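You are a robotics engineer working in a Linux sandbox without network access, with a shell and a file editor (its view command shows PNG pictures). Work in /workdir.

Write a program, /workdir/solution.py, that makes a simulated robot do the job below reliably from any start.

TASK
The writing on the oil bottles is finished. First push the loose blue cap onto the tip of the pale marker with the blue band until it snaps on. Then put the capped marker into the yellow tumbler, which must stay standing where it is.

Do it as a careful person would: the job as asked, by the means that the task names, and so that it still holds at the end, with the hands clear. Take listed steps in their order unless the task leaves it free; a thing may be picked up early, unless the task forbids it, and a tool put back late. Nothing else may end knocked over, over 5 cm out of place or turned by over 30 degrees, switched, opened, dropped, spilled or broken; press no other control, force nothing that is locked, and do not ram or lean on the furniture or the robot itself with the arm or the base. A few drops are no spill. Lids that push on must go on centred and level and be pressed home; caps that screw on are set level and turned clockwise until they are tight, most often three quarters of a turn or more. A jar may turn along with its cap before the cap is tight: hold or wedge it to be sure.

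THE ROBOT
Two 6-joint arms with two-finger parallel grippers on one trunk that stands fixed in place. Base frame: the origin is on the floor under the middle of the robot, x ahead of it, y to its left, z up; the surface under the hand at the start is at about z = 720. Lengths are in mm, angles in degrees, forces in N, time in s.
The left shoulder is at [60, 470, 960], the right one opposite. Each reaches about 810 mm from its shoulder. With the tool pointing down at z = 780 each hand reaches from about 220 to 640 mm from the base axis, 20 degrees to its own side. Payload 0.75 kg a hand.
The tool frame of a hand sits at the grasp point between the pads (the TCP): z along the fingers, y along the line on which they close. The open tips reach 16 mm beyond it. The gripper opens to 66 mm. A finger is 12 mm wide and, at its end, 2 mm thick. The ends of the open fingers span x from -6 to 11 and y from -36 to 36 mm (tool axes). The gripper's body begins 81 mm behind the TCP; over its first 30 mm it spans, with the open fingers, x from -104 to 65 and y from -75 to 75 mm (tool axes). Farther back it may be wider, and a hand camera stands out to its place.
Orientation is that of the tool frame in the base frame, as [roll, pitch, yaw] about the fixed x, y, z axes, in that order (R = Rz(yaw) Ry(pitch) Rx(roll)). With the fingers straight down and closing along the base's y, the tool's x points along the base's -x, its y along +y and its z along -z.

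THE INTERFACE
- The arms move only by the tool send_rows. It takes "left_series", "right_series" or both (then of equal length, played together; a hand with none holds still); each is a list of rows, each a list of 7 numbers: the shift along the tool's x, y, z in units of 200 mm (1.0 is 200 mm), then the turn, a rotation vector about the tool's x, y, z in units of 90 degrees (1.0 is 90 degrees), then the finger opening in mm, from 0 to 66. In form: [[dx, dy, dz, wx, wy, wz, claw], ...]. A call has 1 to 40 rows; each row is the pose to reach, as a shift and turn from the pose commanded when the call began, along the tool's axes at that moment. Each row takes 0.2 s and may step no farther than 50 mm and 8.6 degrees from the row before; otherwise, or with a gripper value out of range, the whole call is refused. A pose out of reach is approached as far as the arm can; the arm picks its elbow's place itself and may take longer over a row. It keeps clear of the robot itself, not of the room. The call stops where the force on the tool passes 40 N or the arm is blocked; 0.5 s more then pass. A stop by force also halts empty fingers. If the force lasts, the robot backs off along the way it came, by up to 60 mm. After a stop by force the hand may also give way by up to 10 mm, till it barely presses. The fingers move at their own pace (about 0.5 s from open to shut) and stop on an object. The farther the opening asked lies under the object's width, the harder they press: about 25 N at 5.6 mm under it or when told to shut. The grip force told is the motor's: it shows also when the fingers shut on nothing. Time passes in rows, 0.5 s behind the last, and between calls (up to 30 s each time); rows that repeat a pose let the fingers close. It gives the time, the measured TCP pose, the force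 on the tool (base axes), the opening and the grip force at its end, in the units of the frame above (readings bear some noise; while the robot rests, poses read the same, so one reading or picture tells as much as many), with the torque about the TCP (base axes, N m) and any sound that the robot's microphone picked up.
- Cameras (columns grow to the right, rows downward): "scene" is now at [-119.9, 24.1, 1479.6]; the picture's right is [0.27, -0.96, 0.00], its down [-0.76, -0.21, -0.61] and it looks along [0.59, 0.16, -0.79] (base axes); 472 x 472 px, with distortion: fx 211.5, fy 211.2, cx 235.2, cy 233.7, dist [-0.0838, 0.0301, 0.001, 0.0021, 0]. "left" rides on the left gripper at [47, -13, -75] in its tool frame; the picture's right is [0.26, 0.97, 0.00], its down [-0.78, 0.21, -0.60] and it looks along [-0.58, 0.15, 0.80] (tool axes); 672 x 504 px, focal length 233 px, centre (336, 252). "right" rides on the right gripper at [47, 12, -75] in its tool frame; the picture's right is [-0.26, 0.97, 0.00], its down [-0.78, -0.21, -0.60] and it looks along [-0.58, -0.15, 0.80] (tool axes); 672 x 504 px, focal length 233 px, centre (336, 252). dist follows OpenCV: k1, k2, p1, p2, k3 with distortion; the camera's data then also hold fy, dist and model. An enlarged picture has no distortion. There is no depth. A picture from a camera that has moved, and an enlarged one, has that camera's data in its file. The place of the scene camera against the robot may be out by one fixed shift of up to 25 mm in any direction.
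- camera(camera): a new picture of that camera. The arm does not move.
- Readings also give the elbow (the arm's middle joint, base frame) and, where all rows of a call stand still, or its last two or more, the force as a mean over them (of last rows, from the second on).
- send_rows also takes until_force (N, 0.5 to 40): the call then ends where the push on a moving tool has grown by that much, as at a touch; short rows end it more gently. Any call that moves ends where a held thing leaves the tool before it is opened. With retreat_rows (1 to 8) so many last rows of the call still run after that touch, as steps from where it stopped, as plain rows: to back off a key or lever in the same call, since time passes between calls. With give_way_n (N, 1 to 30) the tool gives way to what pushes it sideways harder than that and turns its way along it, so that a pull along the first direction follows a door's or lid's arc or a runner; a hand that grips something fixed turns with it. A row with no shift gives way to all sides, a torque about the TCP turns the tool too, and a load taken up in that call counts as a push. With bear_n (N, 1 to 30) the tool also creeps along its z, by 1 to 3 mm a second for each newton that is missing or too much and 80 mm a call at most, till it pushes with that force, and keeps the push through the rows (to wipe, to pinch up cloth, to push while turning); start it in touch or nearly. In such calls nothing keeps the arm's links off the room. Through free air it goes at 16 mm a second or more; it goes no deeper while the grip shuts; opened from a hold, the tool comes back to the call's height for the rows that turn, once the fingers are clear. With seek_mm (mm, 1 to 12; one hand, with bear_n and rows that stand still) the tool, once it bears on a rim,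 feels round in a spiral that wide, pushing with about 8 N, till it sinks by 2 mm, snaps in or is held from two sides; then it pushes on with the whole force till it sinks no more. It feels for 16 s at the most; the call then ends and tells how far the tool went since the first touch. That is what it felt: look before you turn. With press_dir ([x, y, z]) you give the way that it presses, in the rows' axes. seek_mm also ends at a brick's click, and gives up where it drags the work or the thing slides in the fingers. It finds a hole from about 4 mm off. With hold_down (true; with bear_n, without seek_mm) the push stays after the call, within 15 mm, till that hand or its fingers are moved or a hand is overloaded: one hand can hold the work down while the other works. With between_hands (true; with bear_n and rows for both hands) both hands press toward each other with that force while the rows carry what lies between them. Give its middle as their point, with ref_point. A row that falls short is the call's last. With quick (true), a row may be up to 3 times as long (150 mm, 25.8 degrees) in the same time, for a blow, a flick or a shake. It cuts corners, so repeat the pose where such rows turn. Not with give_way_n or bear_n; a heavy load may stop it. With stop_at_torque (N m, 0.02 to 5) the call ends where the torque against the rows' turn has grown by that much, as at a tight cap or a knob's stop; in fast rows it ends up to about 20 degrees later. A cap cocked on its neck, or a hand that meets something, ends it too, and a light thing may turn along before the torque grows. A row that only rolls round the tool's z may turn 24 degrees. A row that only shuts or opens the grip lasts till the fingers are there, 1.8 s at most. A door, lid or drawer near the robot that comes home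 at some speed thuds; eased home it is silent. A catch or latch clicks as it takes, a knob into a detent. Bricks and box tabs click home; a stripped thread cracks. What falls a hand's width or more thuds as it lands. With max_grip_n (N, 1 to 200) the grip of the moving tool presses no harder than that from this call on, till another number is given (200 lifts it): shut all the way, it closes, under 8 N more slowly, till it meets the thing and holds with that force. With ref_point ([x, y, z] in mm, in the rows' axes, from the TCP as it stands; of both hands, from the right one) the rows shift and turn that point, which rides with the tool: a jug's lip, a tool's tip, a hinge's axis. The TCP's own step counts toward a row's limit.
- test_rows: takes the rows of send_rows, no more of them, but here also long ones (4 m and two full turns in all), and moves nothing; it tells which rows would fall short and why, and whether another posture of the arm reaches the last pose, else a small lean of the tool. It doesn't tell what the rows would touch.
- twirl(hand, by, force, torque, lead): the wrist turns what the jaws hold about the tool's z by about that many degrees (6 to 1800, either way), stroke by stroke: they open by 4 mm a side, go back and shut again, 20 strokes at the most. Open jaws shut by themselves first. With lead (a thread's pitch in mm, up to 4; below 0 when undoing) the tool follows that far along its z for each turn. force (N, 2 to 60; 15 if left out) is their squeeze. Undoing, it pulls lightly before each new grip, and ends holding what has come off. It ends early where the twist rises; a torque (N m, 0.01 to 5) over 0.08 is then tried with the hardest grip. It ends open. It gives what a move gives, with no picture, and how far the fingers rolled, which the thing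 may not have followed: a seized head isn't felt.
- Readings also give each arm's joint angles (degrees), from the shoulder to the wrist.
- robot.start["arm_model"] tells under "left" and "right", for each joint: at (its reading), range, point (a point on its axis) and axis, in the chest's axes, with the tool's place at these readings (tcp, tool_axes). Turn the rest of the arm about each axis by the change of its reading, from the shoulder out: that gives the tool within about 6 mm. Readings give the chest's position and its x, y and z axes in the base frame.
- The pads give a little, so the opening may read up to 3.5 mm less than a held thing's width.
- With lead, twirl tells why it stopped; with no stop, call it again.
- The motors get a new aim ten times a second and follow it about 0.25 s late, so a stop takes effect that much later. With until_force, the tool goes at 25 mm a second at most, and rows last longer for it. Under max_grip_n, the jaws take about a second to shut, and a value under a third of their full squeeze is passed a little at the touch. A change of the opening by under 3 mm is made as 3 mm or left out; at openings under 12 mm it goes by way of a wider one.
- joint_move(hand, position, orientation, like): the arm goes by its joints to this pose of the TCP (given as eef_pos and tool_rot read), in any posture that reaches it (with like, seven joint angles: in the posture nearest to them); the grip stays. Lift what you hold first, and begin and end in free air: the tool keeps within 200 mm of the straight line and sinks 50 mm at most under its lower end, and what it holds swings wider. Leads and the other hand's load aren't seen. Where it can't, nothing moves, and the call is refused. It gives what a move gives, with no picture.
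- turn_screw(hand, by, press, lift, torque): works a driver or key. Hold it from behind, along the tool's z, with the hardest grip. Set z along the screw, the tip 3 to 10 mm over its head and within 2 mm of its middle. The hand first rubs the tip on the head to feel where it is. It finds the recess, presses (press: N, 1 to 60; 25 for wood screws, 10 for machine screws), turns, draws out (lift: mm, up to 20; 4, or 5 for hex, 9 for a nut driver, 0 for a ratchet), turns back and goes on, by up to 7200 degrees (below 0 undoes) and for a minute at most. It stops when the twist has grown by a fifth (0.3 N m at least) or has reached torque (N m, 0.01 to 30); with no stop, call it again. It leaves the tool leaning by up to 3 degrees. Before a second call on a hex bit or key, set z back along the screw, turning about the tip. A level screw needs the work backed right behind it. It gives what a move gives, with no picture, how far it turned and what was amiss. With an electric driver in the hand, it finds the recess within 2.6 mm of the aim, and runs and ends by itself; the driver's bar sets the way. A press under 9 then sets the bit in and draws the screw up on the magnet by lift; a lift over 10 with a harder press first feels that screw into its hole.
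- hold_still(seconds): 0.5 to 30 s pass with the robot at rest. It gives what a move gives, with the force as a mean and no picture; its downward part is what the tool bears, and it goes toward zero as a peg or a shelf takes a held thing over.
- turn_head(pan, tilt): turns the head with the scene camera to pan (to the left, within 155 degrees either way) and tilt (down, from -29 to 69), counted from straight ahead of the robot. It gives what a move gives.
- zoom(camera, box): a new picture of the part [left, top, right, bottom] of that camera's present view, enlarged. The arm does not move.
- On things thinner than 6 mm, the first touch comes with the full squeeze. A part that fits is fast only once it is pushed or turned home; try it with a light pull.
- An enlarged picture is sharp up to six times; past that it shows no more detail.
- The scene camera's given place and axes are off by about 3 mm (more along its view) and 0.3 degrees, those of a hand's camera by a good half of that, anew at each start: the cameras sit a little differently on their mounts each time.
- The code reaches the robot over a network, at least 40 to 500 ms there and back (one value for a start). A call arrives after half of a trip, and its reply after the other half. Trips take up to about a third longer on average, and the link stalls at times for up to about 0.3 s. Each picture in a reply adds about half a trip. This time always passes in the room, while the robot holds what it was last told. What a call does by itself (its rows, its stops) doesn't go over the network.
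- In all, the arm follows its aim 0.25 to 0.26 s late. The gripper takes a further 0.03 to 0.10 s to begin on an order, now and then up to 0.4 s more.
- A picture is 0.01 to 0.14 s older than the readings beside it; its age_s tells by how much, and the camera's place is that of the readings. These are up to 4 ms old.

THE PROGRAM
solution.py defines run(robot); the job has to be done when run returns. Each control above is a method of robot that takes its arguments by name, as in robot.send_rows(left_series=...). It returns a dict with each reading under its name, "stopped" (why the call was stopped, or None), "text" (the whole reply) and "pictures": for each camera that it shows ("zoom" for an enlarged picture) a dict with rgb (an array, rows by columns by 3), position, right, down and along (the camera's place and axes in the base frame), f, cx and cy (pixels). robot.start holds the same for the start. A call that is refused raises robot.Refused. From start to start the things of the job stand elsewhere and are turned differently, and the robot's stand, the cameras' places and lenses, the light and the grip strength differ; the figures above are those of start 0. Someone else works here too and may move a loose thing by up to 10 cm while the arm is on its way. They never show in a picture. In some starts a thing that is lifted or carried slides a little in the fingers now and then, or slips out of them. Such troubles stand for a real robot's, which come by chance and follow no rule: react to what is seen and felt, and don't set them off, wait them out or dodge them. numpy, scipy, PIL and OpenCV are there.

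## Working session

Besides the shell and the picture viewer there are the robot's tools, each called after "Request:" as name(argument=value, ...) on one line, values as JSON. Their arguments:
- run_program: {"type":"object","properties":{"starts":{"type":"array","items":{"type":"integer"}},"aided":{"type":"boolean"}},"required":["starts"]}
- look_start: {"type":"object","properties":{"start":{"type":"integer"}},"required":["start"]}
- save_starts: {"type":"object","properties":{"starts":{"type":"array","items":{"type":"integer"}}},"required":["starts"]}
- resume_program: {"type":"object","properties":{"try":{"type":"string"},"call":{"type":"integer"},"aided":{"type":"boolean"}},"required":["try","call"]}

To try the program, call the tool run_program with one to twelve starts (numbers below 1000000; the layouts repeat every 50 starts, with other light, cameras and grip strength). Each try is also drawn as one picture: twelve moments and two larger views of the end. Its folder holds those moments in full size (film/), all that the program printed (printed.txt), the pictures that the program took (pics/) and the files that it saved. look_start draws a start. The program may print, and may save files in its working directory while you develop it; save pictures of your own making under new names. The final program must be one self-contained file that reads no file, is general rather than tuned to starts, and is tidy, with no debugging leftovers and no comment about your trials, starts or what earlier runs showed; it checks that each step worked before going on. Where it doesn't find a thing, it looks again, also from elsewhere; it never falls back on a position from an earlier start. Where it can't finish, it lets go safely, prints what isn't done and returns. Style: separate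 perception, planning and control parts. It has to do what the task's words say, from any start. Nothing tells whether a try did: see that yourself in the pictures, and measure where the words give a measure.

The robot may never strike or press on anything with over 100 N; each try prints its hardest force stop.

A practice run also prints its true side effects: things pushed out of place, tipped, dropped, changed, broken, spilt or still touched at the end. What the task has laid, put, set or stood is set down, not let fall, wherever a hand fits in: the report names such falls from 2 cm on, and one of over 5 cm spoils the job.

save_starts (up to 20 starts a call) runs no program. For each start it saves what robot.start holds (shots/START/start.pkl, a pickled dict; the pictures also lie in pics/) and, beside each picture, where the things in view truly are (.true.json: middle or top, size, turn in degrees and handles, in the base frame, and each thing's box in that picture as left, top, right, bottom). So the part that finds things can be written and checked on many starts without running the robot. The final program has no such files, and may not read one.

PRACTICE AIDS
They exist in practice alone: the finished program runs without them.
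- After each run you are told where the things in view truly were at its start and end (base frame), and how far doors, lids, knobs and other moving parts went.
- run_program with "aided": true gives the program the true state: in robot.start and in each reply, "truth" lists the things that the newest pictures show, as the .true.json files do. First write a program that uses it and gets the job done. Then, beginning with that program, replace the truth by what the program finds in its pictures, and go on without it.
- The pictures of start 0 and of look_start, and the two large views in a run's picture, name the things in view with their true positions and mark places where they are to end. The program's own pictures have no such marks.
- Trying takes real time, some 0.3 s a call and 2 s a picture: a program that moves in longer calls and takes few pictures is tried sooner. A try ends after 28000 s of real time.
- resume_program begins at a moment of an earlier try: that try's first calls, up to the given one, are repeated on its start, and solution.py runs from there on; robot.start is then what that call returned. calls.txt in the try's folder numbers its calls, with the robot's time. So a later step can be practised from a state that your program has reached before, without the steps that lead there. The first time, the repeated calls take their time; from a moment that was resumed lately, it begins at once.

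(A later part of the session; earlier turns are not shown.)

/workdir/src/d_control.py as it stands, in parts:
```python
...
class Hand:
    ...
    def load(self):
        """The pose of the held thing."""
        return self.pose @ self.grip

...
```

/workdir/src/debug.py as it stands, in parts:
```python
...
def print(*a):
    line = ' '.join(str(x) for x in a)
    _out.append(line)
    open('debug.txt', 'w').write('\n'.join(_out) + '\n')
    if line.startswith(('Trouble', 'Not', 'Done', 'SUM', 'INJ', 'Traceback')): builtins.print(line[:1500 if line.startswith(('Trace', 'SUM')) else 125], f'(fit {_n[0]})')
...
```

```bash
cd /workdir && sed -n 1,420p src/e_task.py
```

```text
# ======================================================================================
# The job
# ======================================================================================

class Job:
    """The steps of the job, each with its check, and the way back from a step that failed."""

    def __init__(self, robot):
        self.robot, self.table = robot, Table(robot)
        self.hands = self.left, self.right = Hand(robot, "left"), Hand(robot, "right")
        self.marker = MARKER    # the marker's present shape: bare, loosely capped or capped
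        self.tumbler = pose()   # where the tumbler was last seen
        self.spots = []         # places that are known to be on the table's free part
        self.presses = 0        # presses without a snap since the cap was slipped on
        self.stowed = False

    # ---- knowing where things are

    def missing(self):
        """The kinds of things, each with the shapes it may have, whose place isn't known."""
        held = [hand.held for hand in self.hands]
        if self.marker is not MARKER:
            kinds = [] if self.stowed else [(self.marker, MARKER)]
        else:
            kinds = [(MARKER,)] if CAP in held else [(MARKER, LOOSELY_CAPPED), (CAP,)]
        return [kind for kind in [(TUMBLER,)] + kinds if kind[0] not in held + list(self.table.places)]

    def lookers(self):
        """Cameras to look over the table with: as things stand, then with the hands out of the way, then from above."""
        yield self.table
        for hand in sorted(self.hands, key=lambda hand: bool(hand.held)):
            self.step_aside(hand)
            yield self.table
        for hand in self.hands:
            if hand.held:
                self.put_down(hand, hand)
                self.park(hand)
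                yield self.table
        if self.marker is CAPPED and TUMBLER in self.table.places:
            hand = self.nearer_to_tumbler()
            self.travel(hand, plan_overlook(hand, self.room().tumbler[:3, 3]))
            self.stowed = self.seen_in_tumbler(hand)
            yield hand
        for hand, (x, share) in itertools.product(self.hands, ((260, 0.1), (400, 0.45))):
            self.park(self.other(hand))
            self.travel(hand, plan_overlook(hand, np.array([x, share * hand.arm.shoulder[1]])))
            yield hand
        self.park(hand)

    def survey(self):
        """Find all that isn't in a hand. The marker is looked for anew, as its cap may have come off or on."""
        places = self.table.places
        for shape in list(places):
            if shape in MARKER_SHAPES or not self.table.confirm(shape) and shape is CAP:
                places.pop(shape, None)
        for looker in self.lookers():
            if self.missing():
                self.table.search(self.missing(), looker)
            self.marker = next((shape for shape in MARKER_SHAPES if shape in places), self.marker)
            if self.marker is not MARKER:
                places.pop(CAP, None)
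            if not self.missing():
                return
        raise Trouble(f"the {self.missing()[0][0].name} is not to be seen")

    def confirm(self, shape):
        """Make sure that a thing has not been moved; tells whether the scene camera could see it."""
        before = self.table.places[shape]
        seen = self.table.confirm(shape)
        if shape not in self.table.places or np.linalg.norm(step_between(before, self.table.places[shape])[:3]) > 8:
            raise Trouble(f"the {shape.name} is not where it was")
        return seen

    def sight(self, hand, shape, search, unsure=1.5, landmarks=()):
        """Set a hand's offsets right by a thing on the table, and by such others as its camera takes in."""
        offsets, places = hand.doubt(), self.table.places
        shapes = [shape] + [other for other in landmarks if other is not shape
                            and hand.camera.takes_in(hand.eye, thing_spheres(other, places[other]))]
        views = [hand.look(thing_spheres(s, places[s]), search, offsets) for s in shapes]
        chains = [(s, resting(s, places[s], unsure if s is shape else 2, 1.5)) for s in shapes]
        if not fit(views, chains, search=search).good(0, view=0):
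            raise Unseen(f"the {hand.side} hand doesn't see the {shape.name}")
        hand.believe(offsets)
        places[shape] = chains[0][1].pose
        if shape is CAP and cap_is_reversed(views[:1], places[CAP]):
            places[CAP] = places[CAP] @ END_FOR_END
            raise Trouble("the cap rests the other way round")

    def check_grip(self, hand):
        """See how the thing lies in a hand, and whether a cap that is nowhere else is on the marker."""
        shape = hand.held
        if not hand.has_something:
            raise Trouble(f"the {hand.side} hand doesn't hold the {shape.name}")
        view = hand.look(thing_spheres(shape, hand.load), 25)
        support, grip = find_grip(view, shape, hand.pose, hand.grip)
        if shape is LOOSELY_CAPPED or shape is MARKER and (CAP,) in self.missing():
            rival = MARKER if shape is LOOSELY_CAPPED else LOOSELY_CAPPED
            rival_support, rival_grip = find_grip(view, rival, hand.pose, grip)
            if rival_support > support + 15:
                self.marker, hand.held, hand.grip = rival, rival, rival_grip
                raise Trouble(f"the {shape.name} has become a {rival.name}")
        if not support:
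            raise Unseen(f"the {shape.name} is not seen in the {hand.side} hand")
        hand.grip = grip
        self.check_cap_ends(hand, [view])

    @staticmethod
    def check_cap_ends(hand, views):
        if hand.held is CAP and cap_is_reversed(views, hand.load):
            hand.grip, hand.ready = hand.grip @ END_FOR_END, False
            raise Trouble("the cap is held the other way round")

    def watch(self, hands, search, resting_shapes=()):
        """Fit hands, what they hold and things on the table to the pictures of their cameras and the scene's.

        Each thing has to be seen, and not plainly amiss in the picture of the hand that is nearest to it.
        """
        holders = [hand for hand in hands if hand.held]
        things = [(hand.held, hand.load) for hand in holders] + [(s, self.table.places[s]) for s in resting_shapes]
        spheres = np.vstack([thing_spheres(*thing) for thing in things])
        offsets = {hand: hand.doubt() for hand in hands}
        views = [self.table.look(spheres, search + 5)] + [h.look(spheres, search + 5, offsets[h]) for h in hands]
        grips = [gripped(hand.held, hand.grip, 1.5, 2) for hand in holders]
        chains = [(hand.held, Chain(ToolPose(hand.arm, hand.q, offsets[hand]), grip))
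                  for hand, grip in zip(holders, grips)]
        chains += [(shape, resting(shape, self.table.places[shape], 2, 0)) for shape in resting_shapes]
        quality = fit(views, chains, search=search)
        for number, (shape, _) in enumerate(chains):
            in_shade = number == 0 and resting_shapes
            if quality.bad(number, view=min(number + 1, len(hands))) or not (quality.good(number) or in_shade):
                raise Unseen(f"the {shape.name} is not seen where it should be")
        for hand in hands:
            hand.believe(offsets[hand])
        for hand, grip in zip(holders, grips):
            hand.grip = grip.pose
            self.check_cap_ends(hand, views)
        self.table.places.update((shape, chain.pose) for shape, chain in chains[len(holders):])

    def seen_in_tumbler(self, hand):
        tumbler = self.room().tumbler
        return bool(blue_in_tumbler(hand.look(thing_spheres(TUMBLER, tumbler), 10), tumbler) > 25)

    # ---- getting about

    def room(self, *aside, spheres=NO_SPHERES):
        """The room with the things on the table, but for those set aside, and with further spheres."""
        self.tumbler = self.table.places.get(TUMBLER, self.tumbler)
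        things = [thing_spheres(shape, place) for shape, place in self.table.places.items()
                  if shape not in aside + (TUMBLER,)]
        return Room(self.tumbler, np.vstack([spheres] + things))

    def other(self, hand):
        return self.right if hand is self.left else self.left

    def nearer_to_tumbler(self):
        return min(self.hands, key=lambda hand: np.linalg.norm(hand.arm.shoulder - self.room().tumbler[:3, 3]))

    def travel(self, hand, goal, *aside):
        other = self.other(hand)
        hand.follow(plan_route(hand, self.room(*aside, spheres=other.spheres(other.q)), goal))

    def park(self, hand, away_from=NO_SPHERES):
        if TUMBLER not in self.table.places:
            hand.rise(TABLE_Z + OVER_RIM + 30 - hand.pose[2, 3])
        goal = plan_wait(hand, self.room(spheres=away_from), self.spots)
        if np.linalg.norm(step_between(hand.pose, goal)[:3]) > 40:
            self.travel(hand, goal)

    def step_aside(self, hand):
        """Uncover the part of the table that a hand hides from the scene camera."""
        other = self.other(hand)
        here = thing_spheres(hand.held, hand.load) + [0, 0, 0, 60] if hand.held else NO_SPHERES
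        try:
            self.park(hand, np.vstack([here, other.spheres(other.q)]))
        except NoWay:
            pass

    def make_way(self, hand, tools):
        """Have the other hand step aside if it is near to some tool poses of this one."""
        other = self.other(hand)
        needed = np.vstack([hand.spheres(q) for q in [hand.q] + [hand.posture_for(tool) for tool in tools]])
        if gap(needed, other.spheres(other.q)) < (50 if other.held else 80):
            self.travel(other, plan_wait(other, self.room(spheres=needed), self.spots))

    # ---- taking and putting down

    def pick(self, hand, shape, grasp):
        side = self.table.places[shape][:3, 0]

        def tool():
            place = self.table.places[shape]
            return pose_along(place[:3, 3], place[:3, 2], side) @ grasp.tool

        hand.tried.append((shape, inverse(grasp.tool)))
        lookout = plan_lookout(hand, self.room(shape), tool())
        self.make_way(hand, [lookout, tool()])
        hand.opening = GRASP_OPENING
        self.travel(hand, lookout)
        self.confirm(TUMBLER)
        self.sight(hand, shape, 75, unsure=1.5 if self.confirm(shape) else 15, landmarks=list(self.table.places))
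        self.travel(hand, backed_off(tool()), shape)
        self.sight(hand, shape, 15)
        hand.glide(tool() @ along(-5), tolerance=1.3)
        hand.opening = CLOSE_OPENING
        hand.glide(tool(), pace=3, touching=True)
        lifted = shifted(backed_off(tool()), 12 * Z)
        hand.set_fingers(0)
        hand.held, hand.grip = shape, centred(inverse(hand.pose) @ self.table.places.pop(shape))
        hand.glide(lifted)
        self.check_grip(hand)

    def bring(self, hand, plan, lift):
        """Carry a thing to a height over the pose that plan() gives; plan anew if it slides in the fingers."""
        for _ in range(5):
            place, grip = plan(), hand.grip
            self.make_way(hand, [shifted(place, k * lift * Z) @ inverse(grip) for k in (0, 1)])
            self.travel(hand, shifted(place, lift * Z) @ inverse(grip))
            self.check_grip(hand)
            if np.abs(step_between(grip, hand.grip)[:5]).max() < 4.5:
                return place
        raise Trouble(f"the {hand.held.name} keeps sliding in the fingers")

    def put_down(self, hand, taker):
        """Put a thing on the table where `taker` gets a good grasp of it; if it isn't seen, by its last known grip."""
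        def plan():
            return plan_rest(hand, taker, self.room(), self.spots)

        try:
            place = self.bring(hand, plan, 30)
            self.watch([hand], 15)
        except Unseen:
            place = plan()
            self.travel(hand, shifted(place, 30 * Z) @ inverse(hand.grip))
        tool = just_over_table(place @ inverse(hand.grip))
        hand.glide(shifted(tool, 7 * Z), tolerance=1.5)
        hand.glide(tool, pace=5, touching=True)
        self.table.places[hand.held] = place
        hand.let_go(GRASP_OPENING)
        hand.glide(shifted(hand.pose @ along(-40), 25 * Z))

    def fetch(self, hand, shape):
        """Take a thing so that it can be used; if it lies badly for that, move it to a better place first."""
        for moves in itertools.count():
            if hand.held is shape and hand.ready:
                return
            for holder in self.hands:
                if holder.held is shape or holder.held and holder is hand:
                    self.put_down(holder, hand if holder.held is shape else holder)
            place, room = self.table.places[shape], self.room(shape)
            grasp, cost = choose_grasp(hand, room, shape, place, grasps_to_use)
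            options = [(cost, grasp, hand, shape not in TAKEN_STANDING or is_upright(place))]
            if cost > 4 + 2 * moves:
                for mover in self.hands:
                    grasp, cost = choose_grasp(mover, room, shape, place, grasps_to_move)
                    options.append((cost + 3 * bool(mover.held), grasp, mover, False))
            cost, grasp, taker, ready = min(options, key=lambda option: option[0])
            if grasp is None or moves > 3:
                raise Trouble(f"the {hand.side} hand can't take the {shape.name}")
            if taker.held:
                self.put_down(taker, taker)
            self.pick(taker, shape, grasp)
            taker.ready = ready

    # ---- capping

    def stand_marker(self):
        left, right = self.hands
        marker = self.bring(left, lambda: plan_stand(left, right, self.room(), self.table.eye[:3, 3], self.spots), 22)
        self.watch([left], 20)
        left.glide(shifted(marker, 6 * Z) @ inverse(left.grip), pace=8, tolerance=1.5)
        left.glide(shifted(marker, -4.5 * Z) @ inverse(left.grip), pace=4, touching=True)

    def go_over_marker(self, grip, height):
        """Bring the right hand to where a cap at `grip` would be that high over its seat."""
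        left, right = self.hands
        room = self.room(spheres=left.spheres(left.q, load=False))
        tool = plan_over(right, grip, room, self.table.eye[:3, 3], left.load)
        self.travel(right, shifted(tool, -height * left.load[:3, 2]))

    def in_line(self, grip, depth):
        """The right hand's pose with a cap at `grip` on the marker's axis, its mouth `depth` past the nib's point."""
        return cap_on_axis(self.left.load, self.right.pose @ grip, depth) @ inverse(grip)

    def slip_cap_on(self):
        left, right = self.hands
        self.go_over_marker(right.grip, STANDOFF)
        self.check_grip(right)
        self.watch(self.hands, 20)
        right.glide(self.in_line(right.grip, -10), pace=8, tolerance=1.0)
        self.watch(self.hands, 6)
        right.glide(self.in_line(right.grip, -3), pace=5, tolerance=1.0)
        right.heard, self.presses = "", 0
        right.glide(self.in_line(right.grip, COLLAR - 3), pace=4, touching=True)
        left.grip = inverse(left.pose) @ pose(aligned(right.load, left.load[:3, 2])[:3, :3], left.load[:3, 3])
        right.let_go(CLOSE_OPENING)
        self.marker = left.held = LOOSELY_CAPPED
        right.glide(right.pose @ along(-35))

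    def press_cap(self):
        right = self.right
        right.opening = 0
        right.glide(self.in_line(UNDER_FINGERTIPS, COLLAR - 12), pace=5)
        right.glide(self.in_line(UNDER_FINGERTIPS, COLLAR - 5), pace=5, tolerance=0.8)
        right.glide(self.in_line(UNDER_FINGERTIPS, COLLAR), pace=3, touching=True)
        self.presses += 1
        right.press(lambda: "snap" in right.heard)
        right.glide(self.in_line(UNDER_FINGERTIPS, COLLAR - 30))
        if "snap" not in right.heard:
            raise Trouble("the cap did not snap on")

    def try_cap(self):
        """Take the cap again and pull lightly; a loose cap stays in the right hand."""
        left, right = self.hands
        right.set_fingers(CLOSE_OPENING)
        right.glide(self.in_line(UNDER_FINGERTIPS, COLLAR - 5), pace=5, tolerance=1.5)
        right.glide(self.in_line(UNDER_FINGERTIPS, COLLAR + 18), pace=5, tolerance=1.5)
        right.set_fingers(0)
        before = inverse(left.pose) @ right.pose
        grip = centred(inverse(right.pose) @ left.load @ along(SEATED))
        right.glide(right.pose @ along(-12), pace=4, touching=True)
        if step_between(before, inverse(left.pose) @ right.pose)[2] < -6:
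            self.marker, left.held, right.held, right.grip, right.ready = MARKER, MARKER, CAP, grip, True
            right.glide(right.pose @ along(-35))
            raise Trouble("the cap was still loose")
        right.set_fingers(CLOSE_OPENING)
        right.glide(right.pose @ along(-35))

    def fasten_cap(self):
        """Press the cap till it is heard to snap; if two presses were silent, try whether it holds."""
        left, right = self.hands
        way = step_between(right.pose, self.in_line(UNDER_FINGERTIPS, COLLAR - 25))
        if np.abs(way / [1, 1, 4, 1, 1, 1]).max() > 8:
            self.go_over_marker(UNDER_FINGERTIPS, 25)
        self.watch(self.hands, 8 + 12 * bool(self.presses))
        if self.presses < 2:
            self.press_cap()
        else:
            self.try_cap()
        self.marker, left.held, left.ready = CAPPED, CAPPED, False
        right.opening = GRASP_OPENING
        self.park(right)
        left.rise(25)

    # ---- stowing

    def stow(self, hand):
        self.confirm(TUMBLER)
        place = self.bring(hand, lambda: plan_stow(hand, self.room()), OVER_RIM)
        planned_for = self.table.places[TUMBLER][:3, 3]

        def tool(lift):
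            return shifted(place, self.table.places[TUMBLER][:3, 3] - planned_for + lift * Z) @ inverse(hand.grip)

        self.watch([hand], 20, [TUMBLER])
        hand.glide(tool(OVER_RIM - 8))
        hand.glide(tool(60), pace=10)
        self.watch([hand], 5, [TUMBLER])
        hand.glide(tool(0), pace=8, touching=True)
        hand.let_go(CLOSE_OPENING)
        hand.glide(shifted(hand.pose @ along(-45), 25 * Z), pace=8)
        self.stowed = self.seen_in_tumbler(hand)
        if not self.stowed:
            raise Trouble("the marker is not seen in the tumbler")

    # ---- the whole

    def go_on(self):
        """Do what is left of the job, from whatever state it is in."""
        left, right = self.hands
        for hand in self.hands:
            hand.take_command()
        self.survey()
        if not self.spots:
            self.table.gauge()
            self.spots = self.table.bare_spots()
        if self.marker is MARKER:
            for hand, shape in 2 * [(right, CAP), (left, MARKER)]:
                self.fetch(hand, shape)
            if not right.ready:
                raise Trouble("the cap had to be put down again")
            self.stand_marker()
            self.slip_cap_on()
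        elif self.marker is LOOSELY_CAPPED:
            self.fetch(left, LOOSELY_CAPPED)
            self.stand_marker()
        if self.marker is LOOSELY_CAPPED:
            self.fasten_cap()
        if not self.stowed:
            hand = self.nearer_to_tumbler()
            self.fetch(hand, CAPPED)
            self.stow(hand)
        for hand in self.hands:
            self.park(hand)
        self.confirm(TUMBLER)

    def lift_clear(self, hand):
        """Open a hand that has nothing to hold, and lift it clear."""
        other = self.other(hand)
        hand.hold_still()
        if hand.opening == 0 and not (hand.held and hand.has_something):
            hand.let_go(float(np.clip(hand.width + 12, CLOSE_OPENING, 66)))
        hand.rise(clearing_lift(hand, self.room(spheres=other.spheres(other.q))))
        hand.take_command()

    def back_off(self, regrasp):
        """Get the hands clear after a failed step, and see what they still hold; some shapes are to be taken anew."""
        left, right = self.hands
        if left.held is LOOSELY_CAPPED and self.presses and "snap" in right.heard:
            self.marker, left.held, left.ready = CAPPED, CAPPED, False
        for hand in (right, left):
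            self.lift_clear(hand)
            hand.ready &= hand.held not in regrasp
        for hand in self.hands:
            if hand.held and hand.ready:
                self.check_grip(hand)

    def give_up(self):
        """Put down what is held, get the hands clear and tell what isn't done."""
```

```bash
cd /workdir && sed -n 421,900p src/e_task.py
```

```text
        busy = [self.right, self.left]
        for hand in 3 * busy:
            try:
                if hand in busy:
                    self.lift_clear(hand)
                    if hand.held:
                        self.put_down(hand, hand)
                    self.park(hand)
                    busy.remove(hand)
            except (Trouble, self.robot.Refused) as trouble:
                print(f"Trouble: {trouble}")
        for hand in busy:
            print(f"Not done: the {hand.side} hand is not free and clear.")
        if self.marker is not CAPPED:
            print("Not done: the cap is not snapped onto the marker.")
        print("Not done: the marker is not in the tumbler." if not self.stowed
              else "Not sure: the marker is in the tumbler, but the last check failed.")


ATTEMPTS, REPEATS = 30, 7


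def run(robot):
    job, last, repeats = Job(robot), None, 0
    for _ in range(ATTEMPTS):
        try:
            if last:
                anew = repeats % 2 == 1 or isinstance(last, NoWay)
                job.back_off(regrasp=[job.marker] * anew + [CAP] * (repeats % 3 == 2))
            job.go_on()
            return print("Done: the capped marker stands in the tumbler.")
        except (Trouble, robot.Refused) as trouble:
            print(f"Trouble: {trouble}")
            last, repeats = trouble, repeats + 1 if str(trouble) == str(last) else 0
            if repeats == REPEATS:
                break
    job.give_up()
```

```bash
cd /workdir && cat src/debug.py src/faults.py inject.py show.py
```

```text
# ---- development only
import pickle, time, builtins, traceback, inspect
from PIL import Image
np.set_printoptions(precision=1, suppress=True, linewidth=200)
_out = []
def print(*a):
    line = ' '.join(str(x) for x in a)
    _out.append(line)
    open('debug.txt', 'w').write('\n'.join(_out) + '\n')
    if line.startswith(('Trouble', 'Not', 'Done', 'SUM', 'INJ', 'Traceback')): builtins.print(line[:1500 if line.startswith(('Trace', 'SUM')) else 125], f'(fit {_n[0]})')
_fit = fit
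_n = [0]
def draw(view, things, reach=1.5):
    im = view.rgb.copy()
    for e in outline(view, things):
        match_edge(view, e, reach)
        for p, o, f, h in zip(e.pixels, e.offsets, e.found, e.hidden):
            c = (0,255,0) if f and abs(o) < 0.8+0.3*e.scale else (255,160,0) if f else (255,0,255) if h else (255,0,0)
            cv2.circle(im, tuple(int(v) for v in np.floor(p)), 1, c, -1)
    return im
_worst = {}
def fit(views, things, *a, **k):
    q = _fit(views, things, *a, **k)
    who = inspect.stack()[1].function
    if who != 'resting_fits':
        _n[0] += 1
        now = [(s, c.pose) for s, c in things]
        ims = [draw(v, now) for v in views]
        ims = [np.pad(i, ((0, 504-len(i)), (0, 0), (0, 0))) for i in ims]
        Image.fromarray(np.hstack(ims)).save(f'fit_{_n[0]:03d}_{who}.jpg', quality=88)
        print(f'  fit {_n[0]} {who}', [s.name for s, _ in things], 'agree', q.agree.astype(int).tolist(), 'differ', q.differ.astype(int).tolist())
        _worst[_n[0], who] = round(q.share(0), 2)
    return q

class Recorder:
    def __init__(self, robot):
        self._r, self.start, self.Refused, self.log, self.n = robot, robot.start, robot.Refused, [], 0
    def __getattr__(self, name):
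        if name.startswith('_'): raise AttributeError(name)
        f = getattr(self._r, name)
        def call(**k):
            r = f(**k)
            self.n += 1
            job = _job[0]
            self.log.append(dict(n=self.n, name=name, args=k, reply={a: b for a, b in r.items() if a != 'pictures'},
                                 cmd=job and hasattr(job, 'right') and [h.command.copy() for h in job.hands]))
            extra = [l for l in r.get('text', '').split('\n') if name != 'zoom' and not l.startswith(('clock', 'left', 'right', 'chest', 'head', 'truth', 'stops so', 'stopped in'))]
            if extra or r.get('stopped'): print('   >>', self.n, name, r.get('stopped'), extra)
            return r
        return call
_job = [None]
_init = Job.__init__
def _job_init(self, robot):
    _job[0] = self
    _init(self, robot)
Job.__init__ = _job_init
_run = run
def run(robot):
    pickle.dump(dict(robot.start), open('start.pkl', 'wb'))
    rec = Recorder(robot)
    try:
        _run(rec)
    except Exception:
        print(traceback.format_exc()[-1400:].join(['Traceback ', '']))
    pickle.dump(rec.log, open('log.pkl', 'wb'))
    forces = [l.split()[1] for l in _out if l.startswith('   F')]
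    heard = [l.split('heard:')[1][:-2] for l in _out if 'heard:' in l]
    print('SUM force', forces[-1:], heard, 'worst', sorted((float(v), k) for k, v in _worst.items())[:2], [l[:9] for l in _out if l.startswith('blue')])

def wrap(cls, name):
    def deco(f):
        old = getattr(cls, name)
        setattr(cls, name, lambda self, *a, **k: f(old, self, *a, **k))
    return deco
@wrap(Job, 'sight')
def _(old, self, hand, *a, **k):
    old(self, hand, *a, **k)
    print('  offsets', hand.side, hand.offsets)
@wrap(Job, 'check_grip')
def _(old, self, hand):
    before = hand.grip
    old(self, hand)
    print('  grip', hand.side, step_between(before, hand.grip), hand.grip[:3, 3], hand.grip[:3, 2] * 57.3, hand.width)
@wrap(Job, 'watch')
def _(old, self, hands, *a, **k):
    old(self, hands, *a, **k)
    if self.left.held and self.right.held and len(hands) == 2:
        rel = inverse(self.left.load) @ self.right.load
        print('  mouth', on_axis(rel, CAP_LENGTH), 'tilt', rel[:2, 2] * 57.3)
    if self.left.held: print('  rear', on_axis(self.left.load, 130), self.left.load[:3, 2] * 57.3)
@wrap(Job, 'survey')
def _(old, self):
    old(self)
    print('survey', {s.name: (on_axis(p, s.middle), p[:3, 2]) for s, p in self.table.places.items()})
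@wrap(Job, 'pick')
def _(old, self, hand, shape, grasp):
    p = self.table.places[shape]
    print('pick', hand.side, shape.name, on_axis(p, shape.middle), p[:3, 2], 'tool z', (p @ grasp.tool)[:3, 2])
    old(self, hand, shape, grasp)
@wrap(Job, 'put_down')
def _(old, self, hand, taker):
    shape = hand.held
    old(self, hand, taker)
    p = self.table.places[shape]
    print('put', hand.side, shape.name, on_axis(p, shape.middle), p[:3, 2])
@wrap(Hand, 'press')
def _(old, self, done):
    start, k = self.pose, [3]
    def d():
        k[0] += 3
        print('   F', k[0], step_between(start, self.pose), self.reply[self.side + '_force'])
        return done()
    old(self, d)
_blue = blue_in_tumbler
def blue_in_tumbler(*a):
    r = _blue(*a); print('blue', r); return r
_rf = resting_fits
def resting_fits(view, shape, pixel):
    r = list(_rf(view, shape, pixel))
    print('  search', shape.name, view.at_height(pixel, TABLE_Z + 12), [(round(float(s), 2), p[:3, 2]) for s, _, p in r])
    return r

# ---- fault injection, development only
_F = set()
_count = {}
def once(name, nth=1):
    if name not in _F: return False
    _count[name] = _count.get(name, 0) + 1
    return _count[name] == nth
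def drop(hand, name):
    print('INJ', name, 'at', on_axis(hand.load, hand.held.middle), hand.load[:3, 2])
    hand.set_fingers(45.0); hand.set_fingers(0)
def about(hand, axis, deg):
    c = hand.load[:3, 3] if hand.held is CAP else on_axis(hand.load, 130)
    return pose(position=c) @ pose(turn(axis, deg)) @ pose(position=-c) @ hand.pose
_rng = np.random.default_rng(0)
_fake = [0]
@wrap(Job, 'pick')
def _pick(old, self, hand, shape, grasp):
    for tag, s in (('cap', CAP), ('marker', MARKER), ('capped', CAPPED)):
        if shape is s:
            for when in (0, 1, 2):
                if once(f'move{tag}{when}'):
                    d = heading(_rng.uniform(0, 360)) * _rng.uniform(30, 90)
                    if s is not CAP: d[0] = -abs(d[0]) * 0.5
                    print('INJ move', tag, when, d)
                    self.table.places[shape] = shifted(self.table.places[shape], d)
                    _fake[0] = when
    old(self, hand, shape, grasp)
    if shape is CAP and once('dropcap'):
        hand.glide(shifted(about(hand, X, -50), 15 * Z)); drop(hand, 'dropcap')
    if shape is MARKER and once('dropmarker'):
        hand.glide(shifted(hand.pose, 20 * Z)); drop(hand, 'dropmarker')
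    if shape is CAPPED and once('dropcapped'):
        hand.glide(about(hand, X, 12)); drop(hand, 'dropcapped')
@wrap(Job, 'confirm')
def _confirm(old, self, shape):
    if _fake[0] and shape is not TUMBLER: return True
    return old(self, shape)
@wrap(Job, 'sight')
def _sight(old, self, hand, shape, *a, **k):
    if _fake[0]:
        _fake[0] -= 1
        return
    return old(self, hand, shape, *a, **k)
@wrap(Job, 'go_over_marker')
def _over(old, self, grip, height):
    old(self, grip, height)
    if self.right.held and once('dropcaphigh'): drop(self.right, 'dropcaphigh')
@wrap(Job, 'stand_marker')
def _stand(old, self):
    old(self)
    if once('dropupright'):
        self.left.glide(shifted(self.left.pose, 8 * Z)); drop(self.left, 'dropupright')
    if once('standbare'):
        h = self.left
        h.glide(shifted(h.pose, 10 * Z))
        place = standing(MARKER, on_axis(h.load, 130))
        h.glide(shifted(aligned(h.load, -Z), [0, 0, 0]) @ inverse(h.grip), tolerance=1)
        h.glide(shifted(h.pose, (TABLE_Z + 1 - on_axis(h.load, 130)[2]) * Z), pace=3, touching=True)
        h.let_go(40.0); h.glide(shifted(h.pose @ along(-40), 25 * Z))
        print('INJ standbare')
        raise Trouble('injected')
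@wrap(Job, 'slip_cap_on')
def _slip(old, self):
    if 'giveup' in _F: raise Trouble('injected')
    old(self)
    if once('droploose'):
        self.right.glide(self.right.pose @ along(-40))
        self.left.glide(shifted(about(self.left, Y, -10), 10 * Z)); drop(self.left, 'droploose')
@wrap(Job, 'fasten_cap')
def _press_home(old, self):
    old(self)
    if once('topple'):
        self.left.glide(about(self.left, Y, -12)); drop(self.left, 'topple')
@wrap(Hand, 'note')
def _note(old, self, reply):
    old(self, reply)
    if 'deaf' in _F: self.heard = ''
@wrap(Hand, 'press')
def _press(old, self, done):
    _count['press'] = _count.get('press', 0) + 1
    if 'weak' in _F and _count['press'] <= 2:
        print('INJ no press')
        return
    old(self, done)
@wrap(Job, 'nearer_to_tumbler')
def _nearer(old, self):
    return self.right if 'rightstow' in _F else old(self)
@wrap(Table, 'search')
def _search(old, self, kinds, looker):
    if looker is self and 'blind' in _F and _count.get('blind', 0) < 3 and kinds:
        _count['blind'] = _count.get('blind', 0) + 1
        print('INJ blind')
        kinds = [k for k in kinds if k[0] is TUMBLER]
        old(self, kinds, looker)
        return False
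    return old(self, kinds, looker)
@wrap(Job, 'bring')
def _bring(old, self, hand, plan, lift):
    if lift == OVER_RIM and once('movetumbler'):
        d = heading(_rng.uniform(0, 360)) * _rng.uniform(30, 90)
        print('INJ move tumbler', d)
        self.table.places[TUMBLER] = shifted(self.table.places[TUMBLER], d)
    place = old(self, hand, plan, lift)
    if lift == OVER_RIM and once('dropin'): drop(hand, 'dropin')
    return place
_liar = [False]
_rev = cap_is_reversed
def cap_is_reversed(*a):
    return False if _liar[0] else _rev(*a)
@wrap(Job, 'fetch')
def _(old, self, hand, shape):
    if shape is CAP and CAP in self.table.places and not is_upright(self.table.places[CAP]) and once('mouthup'):
        self.table.places[CAP] = self.table.places[CAP] @ END_FOR_END
        _liar[0] = True
        print('INJ flipped the belief')
    old(self, hand, shape)
@wrap(Job, 'put_down')
def _(old, self, hand, taker):
    old(self, hand, taker)
    if CAP in self.table.places and is_upright(self.table.places[CAP]): _liar[0] = False
_run2 = run
def run(robot):
    global _rng
    at = np.array(robot.start['pictures']['scene']['position'])
    key = min(_FAULTS, key=lambda k: np.linalg.norm(np.array(k[1]) - at))
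    _F.update(_FAULTS[key].split('+'))
    _rng = np.random.default_rng(key[0] + _SEED)
    print('INJ', key[0], sorted(_F))
    _run2(robot)
import sys,glob,pickle,subprocess,time
t={}
for a in sys.argv[1:]:
    s,f=a.split(':')
    p=sorted(glob.glob(f'/workdir/runs/*_start{s}/start.pkl'))[-1]
    t[int(s),tuple(float(v) for v in pickle.load(open(p,'rb'))['pictures']['scene']['position'])]=f
open('/workdir/tmp/inj_table.py','w').write(f'\n_FAULTS = {t!r}\n_SEED = {int(time.time())%10000}\n')
subprocess.run('bash build.sh src/debug.py tmp/inj_table.py src/faults.py',shell=True,cwd='/workdir')
print([k[0] for k in t])
import sys,glob,numpy as np,cv2
from PIL import Image
# show.py cols height RUN:n1,n2 RUN:n ...   (fit pictures by number, or file patterns)
cols=int(sys.argv[1]);H=int(sys.argv[2])
fs=[]
for spec in sys.argv[3:]:
    r,items=spec.split(':'); a,b=r.split('_'); run=f'/workdir/runs/{a}_start{b}'
    for a in items.split(','):
        fs+=sorted(glob.glob(f'{run}/fit_{int(a):03d}_*')) if a.isdigit() else sorted(glob.glob(f'{run}/{a}'))
ims=[]
for f in fs:
    i=np.array(Image.open(f).convert('RGB'));i=cv2.resize(i,(int(i.shape[1]*H/i.shape[0]),H),interpolation=cv2.INTER_AREA)
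    cv2.putText(i,'/'.join(f.split('/')[3:])[:-4],(3,13),0,.45,(255,0,0));ims.append(i)
rows=[np.hstack(ims[k:k+cols]) for k in range(0,len(ims),cols)];W=max(r.shape[1] for r in rows)
Image.fromarray(np.vstack([np.pad(r,((0,0),(0,W-r.shape[1]),(0,0))) for r in rows])).save('/workdir/tmp/a.png')
```

```bash
cd /workdir && ls runs | tail -30; for s in 55 57 62; do echo "=== $s"; cat runs/020_start$s/printed.txt | head -40; done; grep -n "search\|Trouble\|trouble\|FAULT" runs/020_start55/debug.txt | head -80
```

```text
018_start63
018_start64
018_start65
018_start66
018_start67
018_start68
019_start50
019_start51
019_start52
019_start53
019_start54
019_start55
019_start57
019_start59
019_start60
019_start61
019_start62
019_start63
020_start50
020_start51
020_start52
020_start53
020_start54
020_start55
020_start57
020_start59
020_start60
020_start62
020_start64
020_start65
=== 55
INJ 55 ['movecap0', 'movecapped0', 'movemarker0', 'movetumbler'] (fit 0)
INJ move cap 0 [-42.1   5.7   0. ] (fit 1)
Trouble: the cap is not where it was (fit 3)
INJ move marker 0 [-18.9  49.3   0. ] (fit 10)
Trouble: the marker is not where it was (fit 12)
INJ move capped 0 [-41.2  -1.    0. ] (fit 27)
Trouble: the capped marker is not where it was (fit 29)
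INJ move tumbler [-74.4  33.9   0. ] (fit 36)
Trouble: the tumbler is not seen where it should be (fit 38)
Done: the capped marker stands in the tumbler. (fit 45)
SUM force ['24'] [' snap'] worst [(0.0, (3, 'confirm')), (0.0, (29, 'confirm'))] ['blue 0.0', 'blue 438.'] (fit 45)
=== 57
INJ 57 ['movecap1', 'movecapped1', 'movemarker1'] (fit 0)
INJ move cap 1 [19.6 48.9  0. ] (fit 1)
Trouble: the right hand doesn't see the cap (fit 3)
INJ move marker 1 [-31.9  31.3   0. ] (fit 10)
Trouble: the left hand doesn't see the marker (fit 12)
INJ move capped 1 [-33.8 -40.    0. ] (fit 27)
Trouble: the left hand doesn't see the capped marker (fit 29)
Trouble: the capped marker is not where it was (fit 32)
Trouble: the capped marker is not where it was (fit 35)
Trouble: the capped marker is not where it was (fit 38)
Trouble: the capped marker is not where it was (fit 41)
Done: the capped marker stands in the tumbler. (fit 52)
SUM force ['27'] [' snap'] worst [(0.0, (3, 'sight')), (0.0, (5, 'confirm'))] ['blue 0.0', 'blue 0.0', 'blue 0.0', 'blue 0.0', 'blue 0.0', 'blue 418.'] (fit 52)
=== 62
INJ 62 ['movecap2', 'movecapped2', 'movemarker2'] (fit 0)
INJ move cap 2 [-39.    3.1   0. ] (fit 1)
Trouble: the right hand doesn't hold the cap (fit 2)
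Trouble: the cap is held the other way round (fit 8)
INJ move marker 2 [-18.8 -49.1   0. ] (fit 23)
Trouble: the marker is not seen in the left hand (fit 29)
Trouble: the marker is not where it was (fit 38)
INJ move capped 2 [-38.3 -33.1   0. ] (fit 53)
Trouble: the left hand doesn't hold the capped marker (fit 54)
Trouble: the capped marker is not to be seen (fit 55)
Trouble: the capped marker is not where it was (fit 58)
Trouble: the capped marker is not to be seen (fit 59)
Trouble: the capped marker is not where it was (fit 62)
Trouble: the capped marker is not to be seen (fit 63)
Done: the capped marker stands in the tumbler. (fit 81)
SUM force ['15'] [' snap'] worst [(0.0, (28, 'find_grip')), (0.0, (29, 'find_grip'))] ['blue 0.0', 'blue 0.0', 'blue 0.0', 'blue 0.0', 'blue 0.0', 'blue 0.0', 'blue 421.'] (fit 81)
2:  search tumbler [454.1 257.6 732. ] [(1.24, array([0., 0., 1.]))]
3:  search marker [356.7  94.5 732. ] [(1.53, array([ 0.,  1., -0.])), (1.2, array([0.1, 1. , 0. ])), (1.53, array([0., 1., 0.]))]
4:  search loosely capped marker [356.7  94.5 732. ] []
5:  search cap [ 349.  -137.5  732. ] [(1.91, array([-0., -0., -1.])), (1.47, array([-1. ,  0.3,  0. ])), (1.47, array([-1. ,  0.3,  0. ]))]
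12:  search cap [ 343.7 -135.8  732. ] [(1.91, array([ 0., -0., -1.])), (1.44, array([-0.9,  0.3,  0. ])), (1.41, array([ 0.9, -0.3, -0. ])), (1.41, array([ 0.9, -0.3, -0. ])), (1.44, array([-0.9,  0.3,  0. ]))]
13:Trouble: the cap is not where it was
16:  search marker [351.1  93.5 732. ] [(1.62, array([0., 1., 0.])), (1.33, array([0.1, 1. , 0. ])), (1.62, array([0., 1., 0.]))]
17:  search loosely capped marker [351.1  93.5 732. ] []
32:  search marker [ 465.4 -208.6  732. ] []
33:  search marker [351.2  93.5 732. ] [(1.65, array([0., 1., 0.])), (1.65, array([0., 1., 0.])), (1.65, array([0., 1., 0.]))]
34:Trouble: the marker is not where it was
38:  search marker [ 466.  -208.7  732. ] []
39:  search marker [351.2  93.5 732. ] [(1.64, array([0., 1., 0.])), (1.21, array([0.1, 1. , 0. ])), (1.64, array([0., 1., 0.]))]
81:Trouble: the capped marker is not where it was
84:  search capped marker [305.4 -82.1 732. ] []
85:  search marker [305.4 -82.1 732. ] []
86:  search capped marker [ 282.7 -240.   732. ] []
87:  search marker [ 282.7 -240.   732. ] []
88:  search capped marker [304.3 -85.2 732. ] [(1.78, array([ 0.,  0., -1.]))]
89:  search marker [304.3 -85.2 732. ] []
105:Trouble: the tumbler is not seen where it should be
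109:  search tumbler [447.6 254.8 732. ] [(1.79, array([0., 0., 1.]))]
```

```bash
cd /workdir && sed -n 76,100p runs/020_start55/debug.txt | cut -c1-220; echo; sed -n '/INJ move capped/,$p' runs/020_start57/debug.txt | cut -c1-220 | head -70; echo; sed -n '/INJ move capped/,$p' runs/020_start62/debug.txt | cut -c1-220 | head -90
```

```text
put left capped marker [298.1 -88.9 790.1] [ 0.  0. -1.]
INJ move capped 0 [-41.2  -1.    0. ]
pick left capped marker [256.9 -89.9 790.1] [ 0.  0. -1.] tool z [ 0.3 -0.2 -0.9]
  fit 28 confirm ['tumbler'] agree [[84]] differ [[6]]
  fit 29 confirm ['capped marker'] agree [[0]] differ [[111]]
Trouble: the capped marker is not where it was
  fit 30 confirm ['tumbler'] agree [[83]] differ [[6]]
blue 0.0
  search capped marker [305.4 -82.1 732. ] []
  search marker [305.4 -82.1 732. ] []
  search capped marker [ 282.7 -240.   732. ] []
  search marker [ 282.7 -240.   732. ] []
  search capped marker [304.3 -85.2 732. ] [(1.78, array([ 0.,  0., -1.]))]
  search marker [304.3 -85.2 732. ] []
survey {'tumbler': (array([388.1, 227.8, 790.7]), array([0., 0., 1.])), 'capped marker': (array([304.3, -88.6, 790.2]), array([ 0.,  0., -1.]))}
pick left capped marker [304.3 -88.6 790.2] [ 0.  0. -1.] tool z [ 0.5 -0.2 -0.9]
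  fit 31 confirm ['tumbler'] agree [[76]] differ [[7]]
  fit 32 confirm ['capped marker'] agree [[23]] differ [[8]]
  fit 33 sight ['capped marker', 'tumbler'] agree [[138, 0], [104, 123]] differ [[23, 0], [12, 23]]
  offsets left [ -0.    0.    0.1   0.5   1.2  -1.7   1.4 -12.9   1.9]
  fit 34 sight ['capped marker'] agree [[194]] differ [[50]]
  offsets left [ -0.1  -0.    0.1   0.5   1.1  -1.7   1.4 -12.9   1.8]
  fit 35 find_grip ['capped marker'] agree [[162]] differ [[47]]
  grip left [ 0.1  2.8 -0.2  0.4 -0.2  0.1] [4.1 2.7 6. ] [28.2 -0.3 49.9] 18.5
  fit 36 confirm ['tumbler'] agree [[104]] differ [[4]]

INJ move capped 1 [-33.8 -40.    0. ]
pick left capped marker [323.9 -59.9 790.1] [ 0.  0. -1.] tool z [ 0.3 -0.1 -0.9]
  fit 28 confirm ['tumbler'] agree [[67]] differ [[12]]
  fit 29 sight ['capped marker'] agree [[0]] differ [[218]]
Trouble: the left hand doesn't see the capped marker
  fit 30 confirm ['tumbler'] agree [[106]] differ [[12]]
blue 0.0
  search capped marker [363.5  -6.2 732. ] [(1.73, array([ 0., -0., -1.]))]
  search marker [363.5  -6.2 732. ] []
survey {'tumbler': (array([464.6, 202.6, 790.7]), array([0., 0., 1.])), 'capped marker': (array([362.8,  -9.1, 789.9]), array([ 0., -0., -1.]))}
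pick left capped marker [362.8  -9.1 789.9] [ 0. -0. -1.] tool z [ 0.5 -0.  -0.9]
  fit 31 confirm ['tumbler'] agree [[58]] differ [[1]]
  fit 32 confirm ['capped marker'] agree [[98]] differ [[26]]
Trouble: the capped marker is not where it was
  fit 33 confirm ['tumbler'] agree [[58]] differ [[1]]
blue 0.0
  search capped marker [363.3  -6.4 732. ] [(1.71, array([ 0., -0., -1.]))]
  search marker [363.3  -6.4 732. ] []
survey {'tumbler': (array([464.6, 202.9, 790.8]), array([0., 0., 1.])), 'capped marker': (array([362.8,  -8.7, 789.9]), array([ 0., -0., -1.]))}
pick left capped marker [362.8  -8.7 789.9] [ 0. -0. -1.] tool z [ 0.3 -0.  -0.9]
  fit 34 confirm ['tumbler'] agree [[126]] differ [[18]]
  fit 35 confirm ['capped marker'] agree [[103]] differ [[28]]
Trouble: the capped marker is not where it was
  fit 36 confirm ['tumbler'] agree [[128]] differ [[18]]
blue 0.0
  search capped marker [363.6  -6.3 732. ] [(1.76, array([ 0., -0., -1.]))]
  search marker [363.6  -6.3 732. ] []
survey {'tumbler': (array([464.7, 202.6, 790.8]), array([0., 0., 1.])), 'capped marker': (array([363.1,  -8.7, 789.9]), array([ 0., -0., -1.]))}
pick left capped marker [363.1  -8.7 789.9] [ 0. -0. -1.] tool z [ 0.2 -0.  -1. ]
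  fit 37 confirm ['tumbler'] agree [[182]] differ [[18]]
  fit 38 confirm ['capped marker'] agree [[112]] differ [[21]]
Trouble: the capped marker is not where it was
  fit 39 confirm ['tumbler'] agree [[181]] differ [[19]]
blue 0.0
  search capped marker [363.4  -6.6 732. ] [(1.81, array([ 0., -0., -1.]))]
  search marker [363.4  -6.6 732. ] []
survey {'tumbler': (array([464.6, 202.5, 790.8]), array([0., 0., 1.])), 'capped marker': (array([362.8,  -8.8, 790. ]), array([ 0., -0., -1.]))}
pick left capped marker [362.8  -8.8 790. ] [ 0. -0. -1.] tool z [ 0.5 -0.  -0.9]
  fit 40 confirm ['tumbler'] agree [[56]] differ [[2]]
  fit 41 confirm ['capped marker'] agree [[103]] differ [[22]]
Trouble: the capped marker is not where it was
  fit 42 confirm ['tumbler'] agree [[56]] differ [[2]]
blue 0.0
  search capped marker [363.6  -6.5 732. ] [(1.71, array([ 0., -0., -1.]))]
  search marker [363.6  -6.5 732. ] []
survey {'tumbler': (array([464.7, 202.9, 790.8]), array([0., 0., 1.])), 'capped marker': (array([363.1,  -8.8, 789.9]), array([ 0., -0., -1.]))}
pick left capped marker [363.1  -8.8 789.9] [ 0. -0. -1.] tool z [ 0.4 -0.  -0.9]
  fit 43 confirm ['tumbler'] agree [[102]] differ [[11]]
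  fit 44 confirm ['capped marker'] agree [[0]] differ [[12]]
  fit 45 sight ['capped marker'] agree [[109]] differ [[5]]
  offsets left [ 0.8 -0.4 -0.  -0.6 -0.4 -3.6 -0.1 11.7  2.5]
  fit 46 sight ['capped marker'] agree [[71]] differ [[27]]
  offsets left [ 0.8 -0.4 -0.  -0.6 -0.4 -3.7  0.3 11.4  2.6]
  fit 47 find_grip ['capped marker'] agree [[64]] differ [[33]]
  grip left [ 2.3  0.4 -0.  -0.2 -2.6  0.7] [1.8 0.8 7.3] [-26.2  -0.3  50.9] 18.9
  fit 48 confirm ['tumbler'] agree [[104]] differ [[14]]
  fit 49 find_grip ['capped marker'] agree [[69]] differ [[18]]
  grip left [-0.5  0.3  0.4 -1.2 -3.3 -0.4] [1.1 1.  7.5] [-29.3   0.3  49.3] 18.9
  fit 50 watch ['capped marker', 'tumbler'] agree [[20, 181], [68, 117]] differ [[18, 9], [28, 3]]
  rear [463.4 199.3 895. ] [ -5.   -4.6 -56.9]
  fit 51 watch ['capped marker', 'tumbler'] agree [[0, 143], [66, 133]] differ [[63, 22], [22, 0]]
  rear [459.  194.4 793. ] [ -7.   -4.7 -56.7]
blue 418.87405857292765
  fit 52 confirm ['tumbler'] agree [[181]] differ [[19]]
Done: the capped marker stands in the tumbler.
SUM force ['27'] [' snap'] worst [(0.0, (3, 'sight')), (0.0, (5, 'confirm'))] ['blue 0.0', 'blue 0.0', 'blue 0.0', 'blue 0.0', 'blue 0.0', 'blue 418.']

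INJ move capped 2 [-38.3 -33.1   0. ]
pick left capped marker [ 316.9 -145.5  790.1] [ 0.  0. -1.] tool z [ 0.3 -0.4 -0.9]
  fit 54 confirm ['tumbler'] agree [[141]] differ [[19]]
Trouble: the left hand doesn't hold the capped marker
  fit 55 confirm ['tumbler'] agree [[105]] differ [[15]]
blue 0.0
Trouble: the capped marker is not to be seen
  fit 56 confirm ['tumbler'] agree [[178]] differ [[22]]
blue 0.0
  search capped marker [ 363.8 -112.2  732. ] [(1.84, array([ 0., -0., -1.]))]
  search marker [ 363.8 -112.2  732. ] []
survey {'tumbler': (array([379.1, 209.6, 790.6]), array([0., 0., 1.])), 'capped marker': (array([ 364.6, -113.9,  790. ]), array([ 0., -0., -1.]))}
pick left capped marker [ 364.6 -113.9  790. ] [ 0. -0. -1.] tool z [ 0.1 -0.5 -0.9]
  fit 57 confirm ['tumbler'] agree [[181]] differ [[19]]
  fit 58 confirm ['capped marker'] agree [[119]] differ [[11]]
Trouble: the capped marker is not where it was
  fit 59 confirm ['tumbler'] agree [[180]] differ [[20]]
blue 0.0
Trouble: the capped marker is not to be seen
  fit 60 confirm ['tumbler'] agree [[181]] differ [[19]]
blue 0.0
  search capped marker [ 363.4 -112.   732. ] [(1.86, array([ 0., -0., -1.]))]
  search marker [ 363.4 -112.   732. ] []
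survey {'tumbler': (array([379.1, 209.6, 790.6]), array([0., 0., 1.])), 'capped marker': (array([ 364.4, -113.6,  790. ]), array([ 0., -0., -1.]))}
pick left capped marker [ 364.4 -113.6  790. ] [ 0. -0. -1.] tool z [ 0.1 -0.5 -0.9]
  fit 61 confirm ['tumbler'] agree [[182]] differ [[18]]
  fit 62 confirm ['capped marker'] agree [[122]] differ [[8]]
Trouble: the capped marker is not where it was
  fit 63 confirm ['tumbler'] agree [[181]] differ [[19]]
blue 0.0
Trouble: the capped marker is not to be seen
  fit 64 confirm ['tumbler'] agree [[180]] differ [[20]]
blue 0.0
  search capped marker [ 363.5 -111.6  732. ] [(1.84, array([ 0., -0., -1.]))]
  search marker [ 363.5 -111.6  732. ] []
survey {'tumbler': (array([379. , 209.6, 790.6]), array([0., 0., 1.])), 'capped marker': (array([ 364.3, -113.2,  790. ]), array([ 0., -0., -1.]))}
pick right capped marker [ 364.3 -113.2  790. ] [ 0. -0. -1.] tool z [ 0.  0. -1.]
  fit 65 confirm ['tumbler'] agree [[179]] differ [[21]]
  fit 66 confirm ['capped marker'] agree [[115]] differ [[7]]
  fit 67 sight ['capped marker', 'tumbler'] agree [[114, 0], [0, 0]] differ [[1, 0], [0, 0]]
  offsets right [ 0.1 -0.1 -0.1  1.5  0.4  0.3 17.2  4.5  0.8]
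  fit 68 sight ['capped marker'] agree [[131]] differ [[27]]
  offsets right [ 0.  -0.1 -0.1  1.4  0.5  0.3 17.5  4.9  0.7]
  fit 69 find_grip ['capped marker'] agree [[120]] differ [[27]]
  grip right [ 1.4 -0.4  1.  -0.5 -0.1 -0.5] [0.4 0.3 3.3] [-0.  -0.5 57.3] 18.6
  fit 70 find_grip ['capped marker'] agree [[121]] differ [[30]]
  grip right [ 0.1  0.   0.2 -0.  -0.1  0.1] [0.2 0.3 3.5] [ 0.1 -0.5 57.3] 18.6
  fit 71 watch ['capped marker'] agree [[66], [121]] differ [[12], [39]]
put right capped marker [315.7 -22.7 790.1] [ 0.  0. -1.]
pick left capped marker [315.7 -22.7 790.1] [ 0.  0. -1.] tool z [-0.2 -0.3 -0.9]
  fit 72 confirm ['tumbler'] agree [[180]] differ [[20]]
  fit 73 confirm ['capped marker'] agree [[117]] differ [[6]]
  fit 74 sight ['capped marker'] agree [[136]] differ [[9]]
  offsets left [ 0.9  0.1  0.1 -0.1 -0.8  2.6  4.9  5.4  2.9]
  fit 75 sight ['capped marker'] agree [[194]] differ [[22]]
  offsets left [ 0.9  0.2  0.1  0.  -0.8  2.6  5.3  4.9  3. ]
  fit 76 find_grip ['capped marker'] agree [[169]] differ [[21]]
  grip left [-0.6 -0.4  0.8 -0.9  0.2  1.1] [ 0.8 -0.4  2.8] [19.7  0.9 53.8] 18.6
  fit 77 confirm ['tumbler'] agree [[182]] differ [[18]]
  fit 78 find_grip ['capped marker'] agree [[161]] differ [[28]]
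  grip left [-0.3  0.1  0.4  0.3 -0.   0.8] [ 0.6 -0.2  3.2] [19.6  0.6 53.8] 18.6
  fit 79 watch ['capped marker', 'tumbler'] agree [[92, 176], [153, 182]] differ [[9, 13], [25, 0]]
  rear [381.1 216.1 894.1] [ -0.1   7.4 -56.8]
  fit 80 watch ['capped marker', 'tumbler'] agree [[56, 164], [145, 159]] differ [[43, 19], [53, 1]]
  rear [379.2 213.7 791.8] [ -0.3   7.7 -56.8]
blue 421.5599649672005
  fit 81 confirm ['tumbler'] agree [[180]] differ [[20]]
Done: the capped marker stands in the tumbler.
SUM force ['15'] [' snap'] worst [(0.0, (28, 'find_grip')), (0.0, (29, 'find_grip'))] ['blue 0.0', 'blue 0.0', 'blue 0.0', 'blue 0.0', 'blue 0.0', 'blue 0.0', 'blue 421.']
```

```bash
cd /workdir && python - <<'E'
import pickle
for s in (57,62,55):
    log=pickle.load(open(f'runs/020_start{s}/log.pkl','rb'))
    w=[(e['n'],e['args']['box']) for e in log if e['name']=='zoom' and e['args']['camera']=='scene' and e['args']['box'][2]-e['args']['box'][0]>230]
    print(s,w)
E
ls runs/020_start57/pics | head -8; cat runs/020_start57/pics/$(ls runs/020_start57/pics | grep zoom.json | head -1); head -5 runs/020_start57/calls.txt
```

```text
57 [(3, [72, 47, 435, 410]), (10, [70, 44, 437, 411]), (20, [70, 44, 437, 411]), (22, [70, 44, 437, 411]), (45, [70, 44, 437, 411]), (47, [70, 44, 437, 411]), (126, [70, 44, 437, 411]), (128, [70, 44, 437, 411]), (129, [70, 44, 437, 411]), (140, [70, 44, 437, 411]), (142, [70, 44, 437, 411]), (143, [70, 44, 437, 411]), (154, [70, 44, 437, 411]), (156, [70, 44, 437, 411]), (157, [70, 44, 437, 411]), (168, [70, 44, 437, 411]), (170, [70, 44, 437, 411]), (171, [70, 44, 437, 411]), (182, [70, 44, 437, 411]), (184, [70, 44, 437, 411]), (185, [70, 44, 437, 411]), (194, [70, 44, 437, 411])]
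62 [(3, [70, 52, 415, 397]), (10, [70, 53, 414, 397]), (26, [70, 53, 414, 397]), (49, [70, 53, 414, 397]), (121, [70, 53, 414, 397]), (128, [70, 53, 414, 397]), (201, [70, 53, 414, 397]), (203, [70, 53, 414, 397]), (204, [70, 53, 414, 397]), (221, [70, 53, 414, 397]), (222, [70, 53, 414, 397]), (223, [70, 53, 414, 397]), (236, [70, 53, 414, 397]), (238, [70, 53, 414, 397]), (239, [70, 53, 414, 397]), (256, [70, 53, 414, 397]), (257, [70, 53, 414, 397]), (258, [70, 53, 414, 397]), (271, [70, 53, 414, 397]), (273, [70, 53, 414, 397]), (274, [70, 53, 414, 397]), (291, [70, 53, 414, 397]), (292, [70, 53, 414, 397]), (293, [70, 53, 414, 397])]
55 [(3, [98, 130, 423, 455]), (10, [97, 127, 425, 456]), (14, [97, 127, 425, 456]), (20, [97, 127, 425, 456]), (41, [97, 127, 425, 456]), (48, [97, 127, 425, 456]), (123, [97, 127, 425, 456]), (127, [97, 127, 425, 456]), (129, [97, 127, 425, 456]), (130, [97, 127, 425, 456]), (161, [97, 127, 425, 456])]
000_left.json
000_left.png
000_right.json
000_right.png
000_scene.json
000_scene.png
003_zoom.json
003_zoom.png
{"position": [-122.2, 7.2, 1473.7], "right": [0.0839, -0.9965, 0.0], "down": [-0.8259, -0.0696, -0.5595], "along": [0.5575, 0.0469, -0.8289], "f": 325.9, "cx": 213.2, "cy": 243.6, "age_s": 0.031}1 1.0 s joint_move
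2 1.8 s joint_move
3 1.9 s zoom
4 2.1 s zoom
5 2.3 s zoom
```

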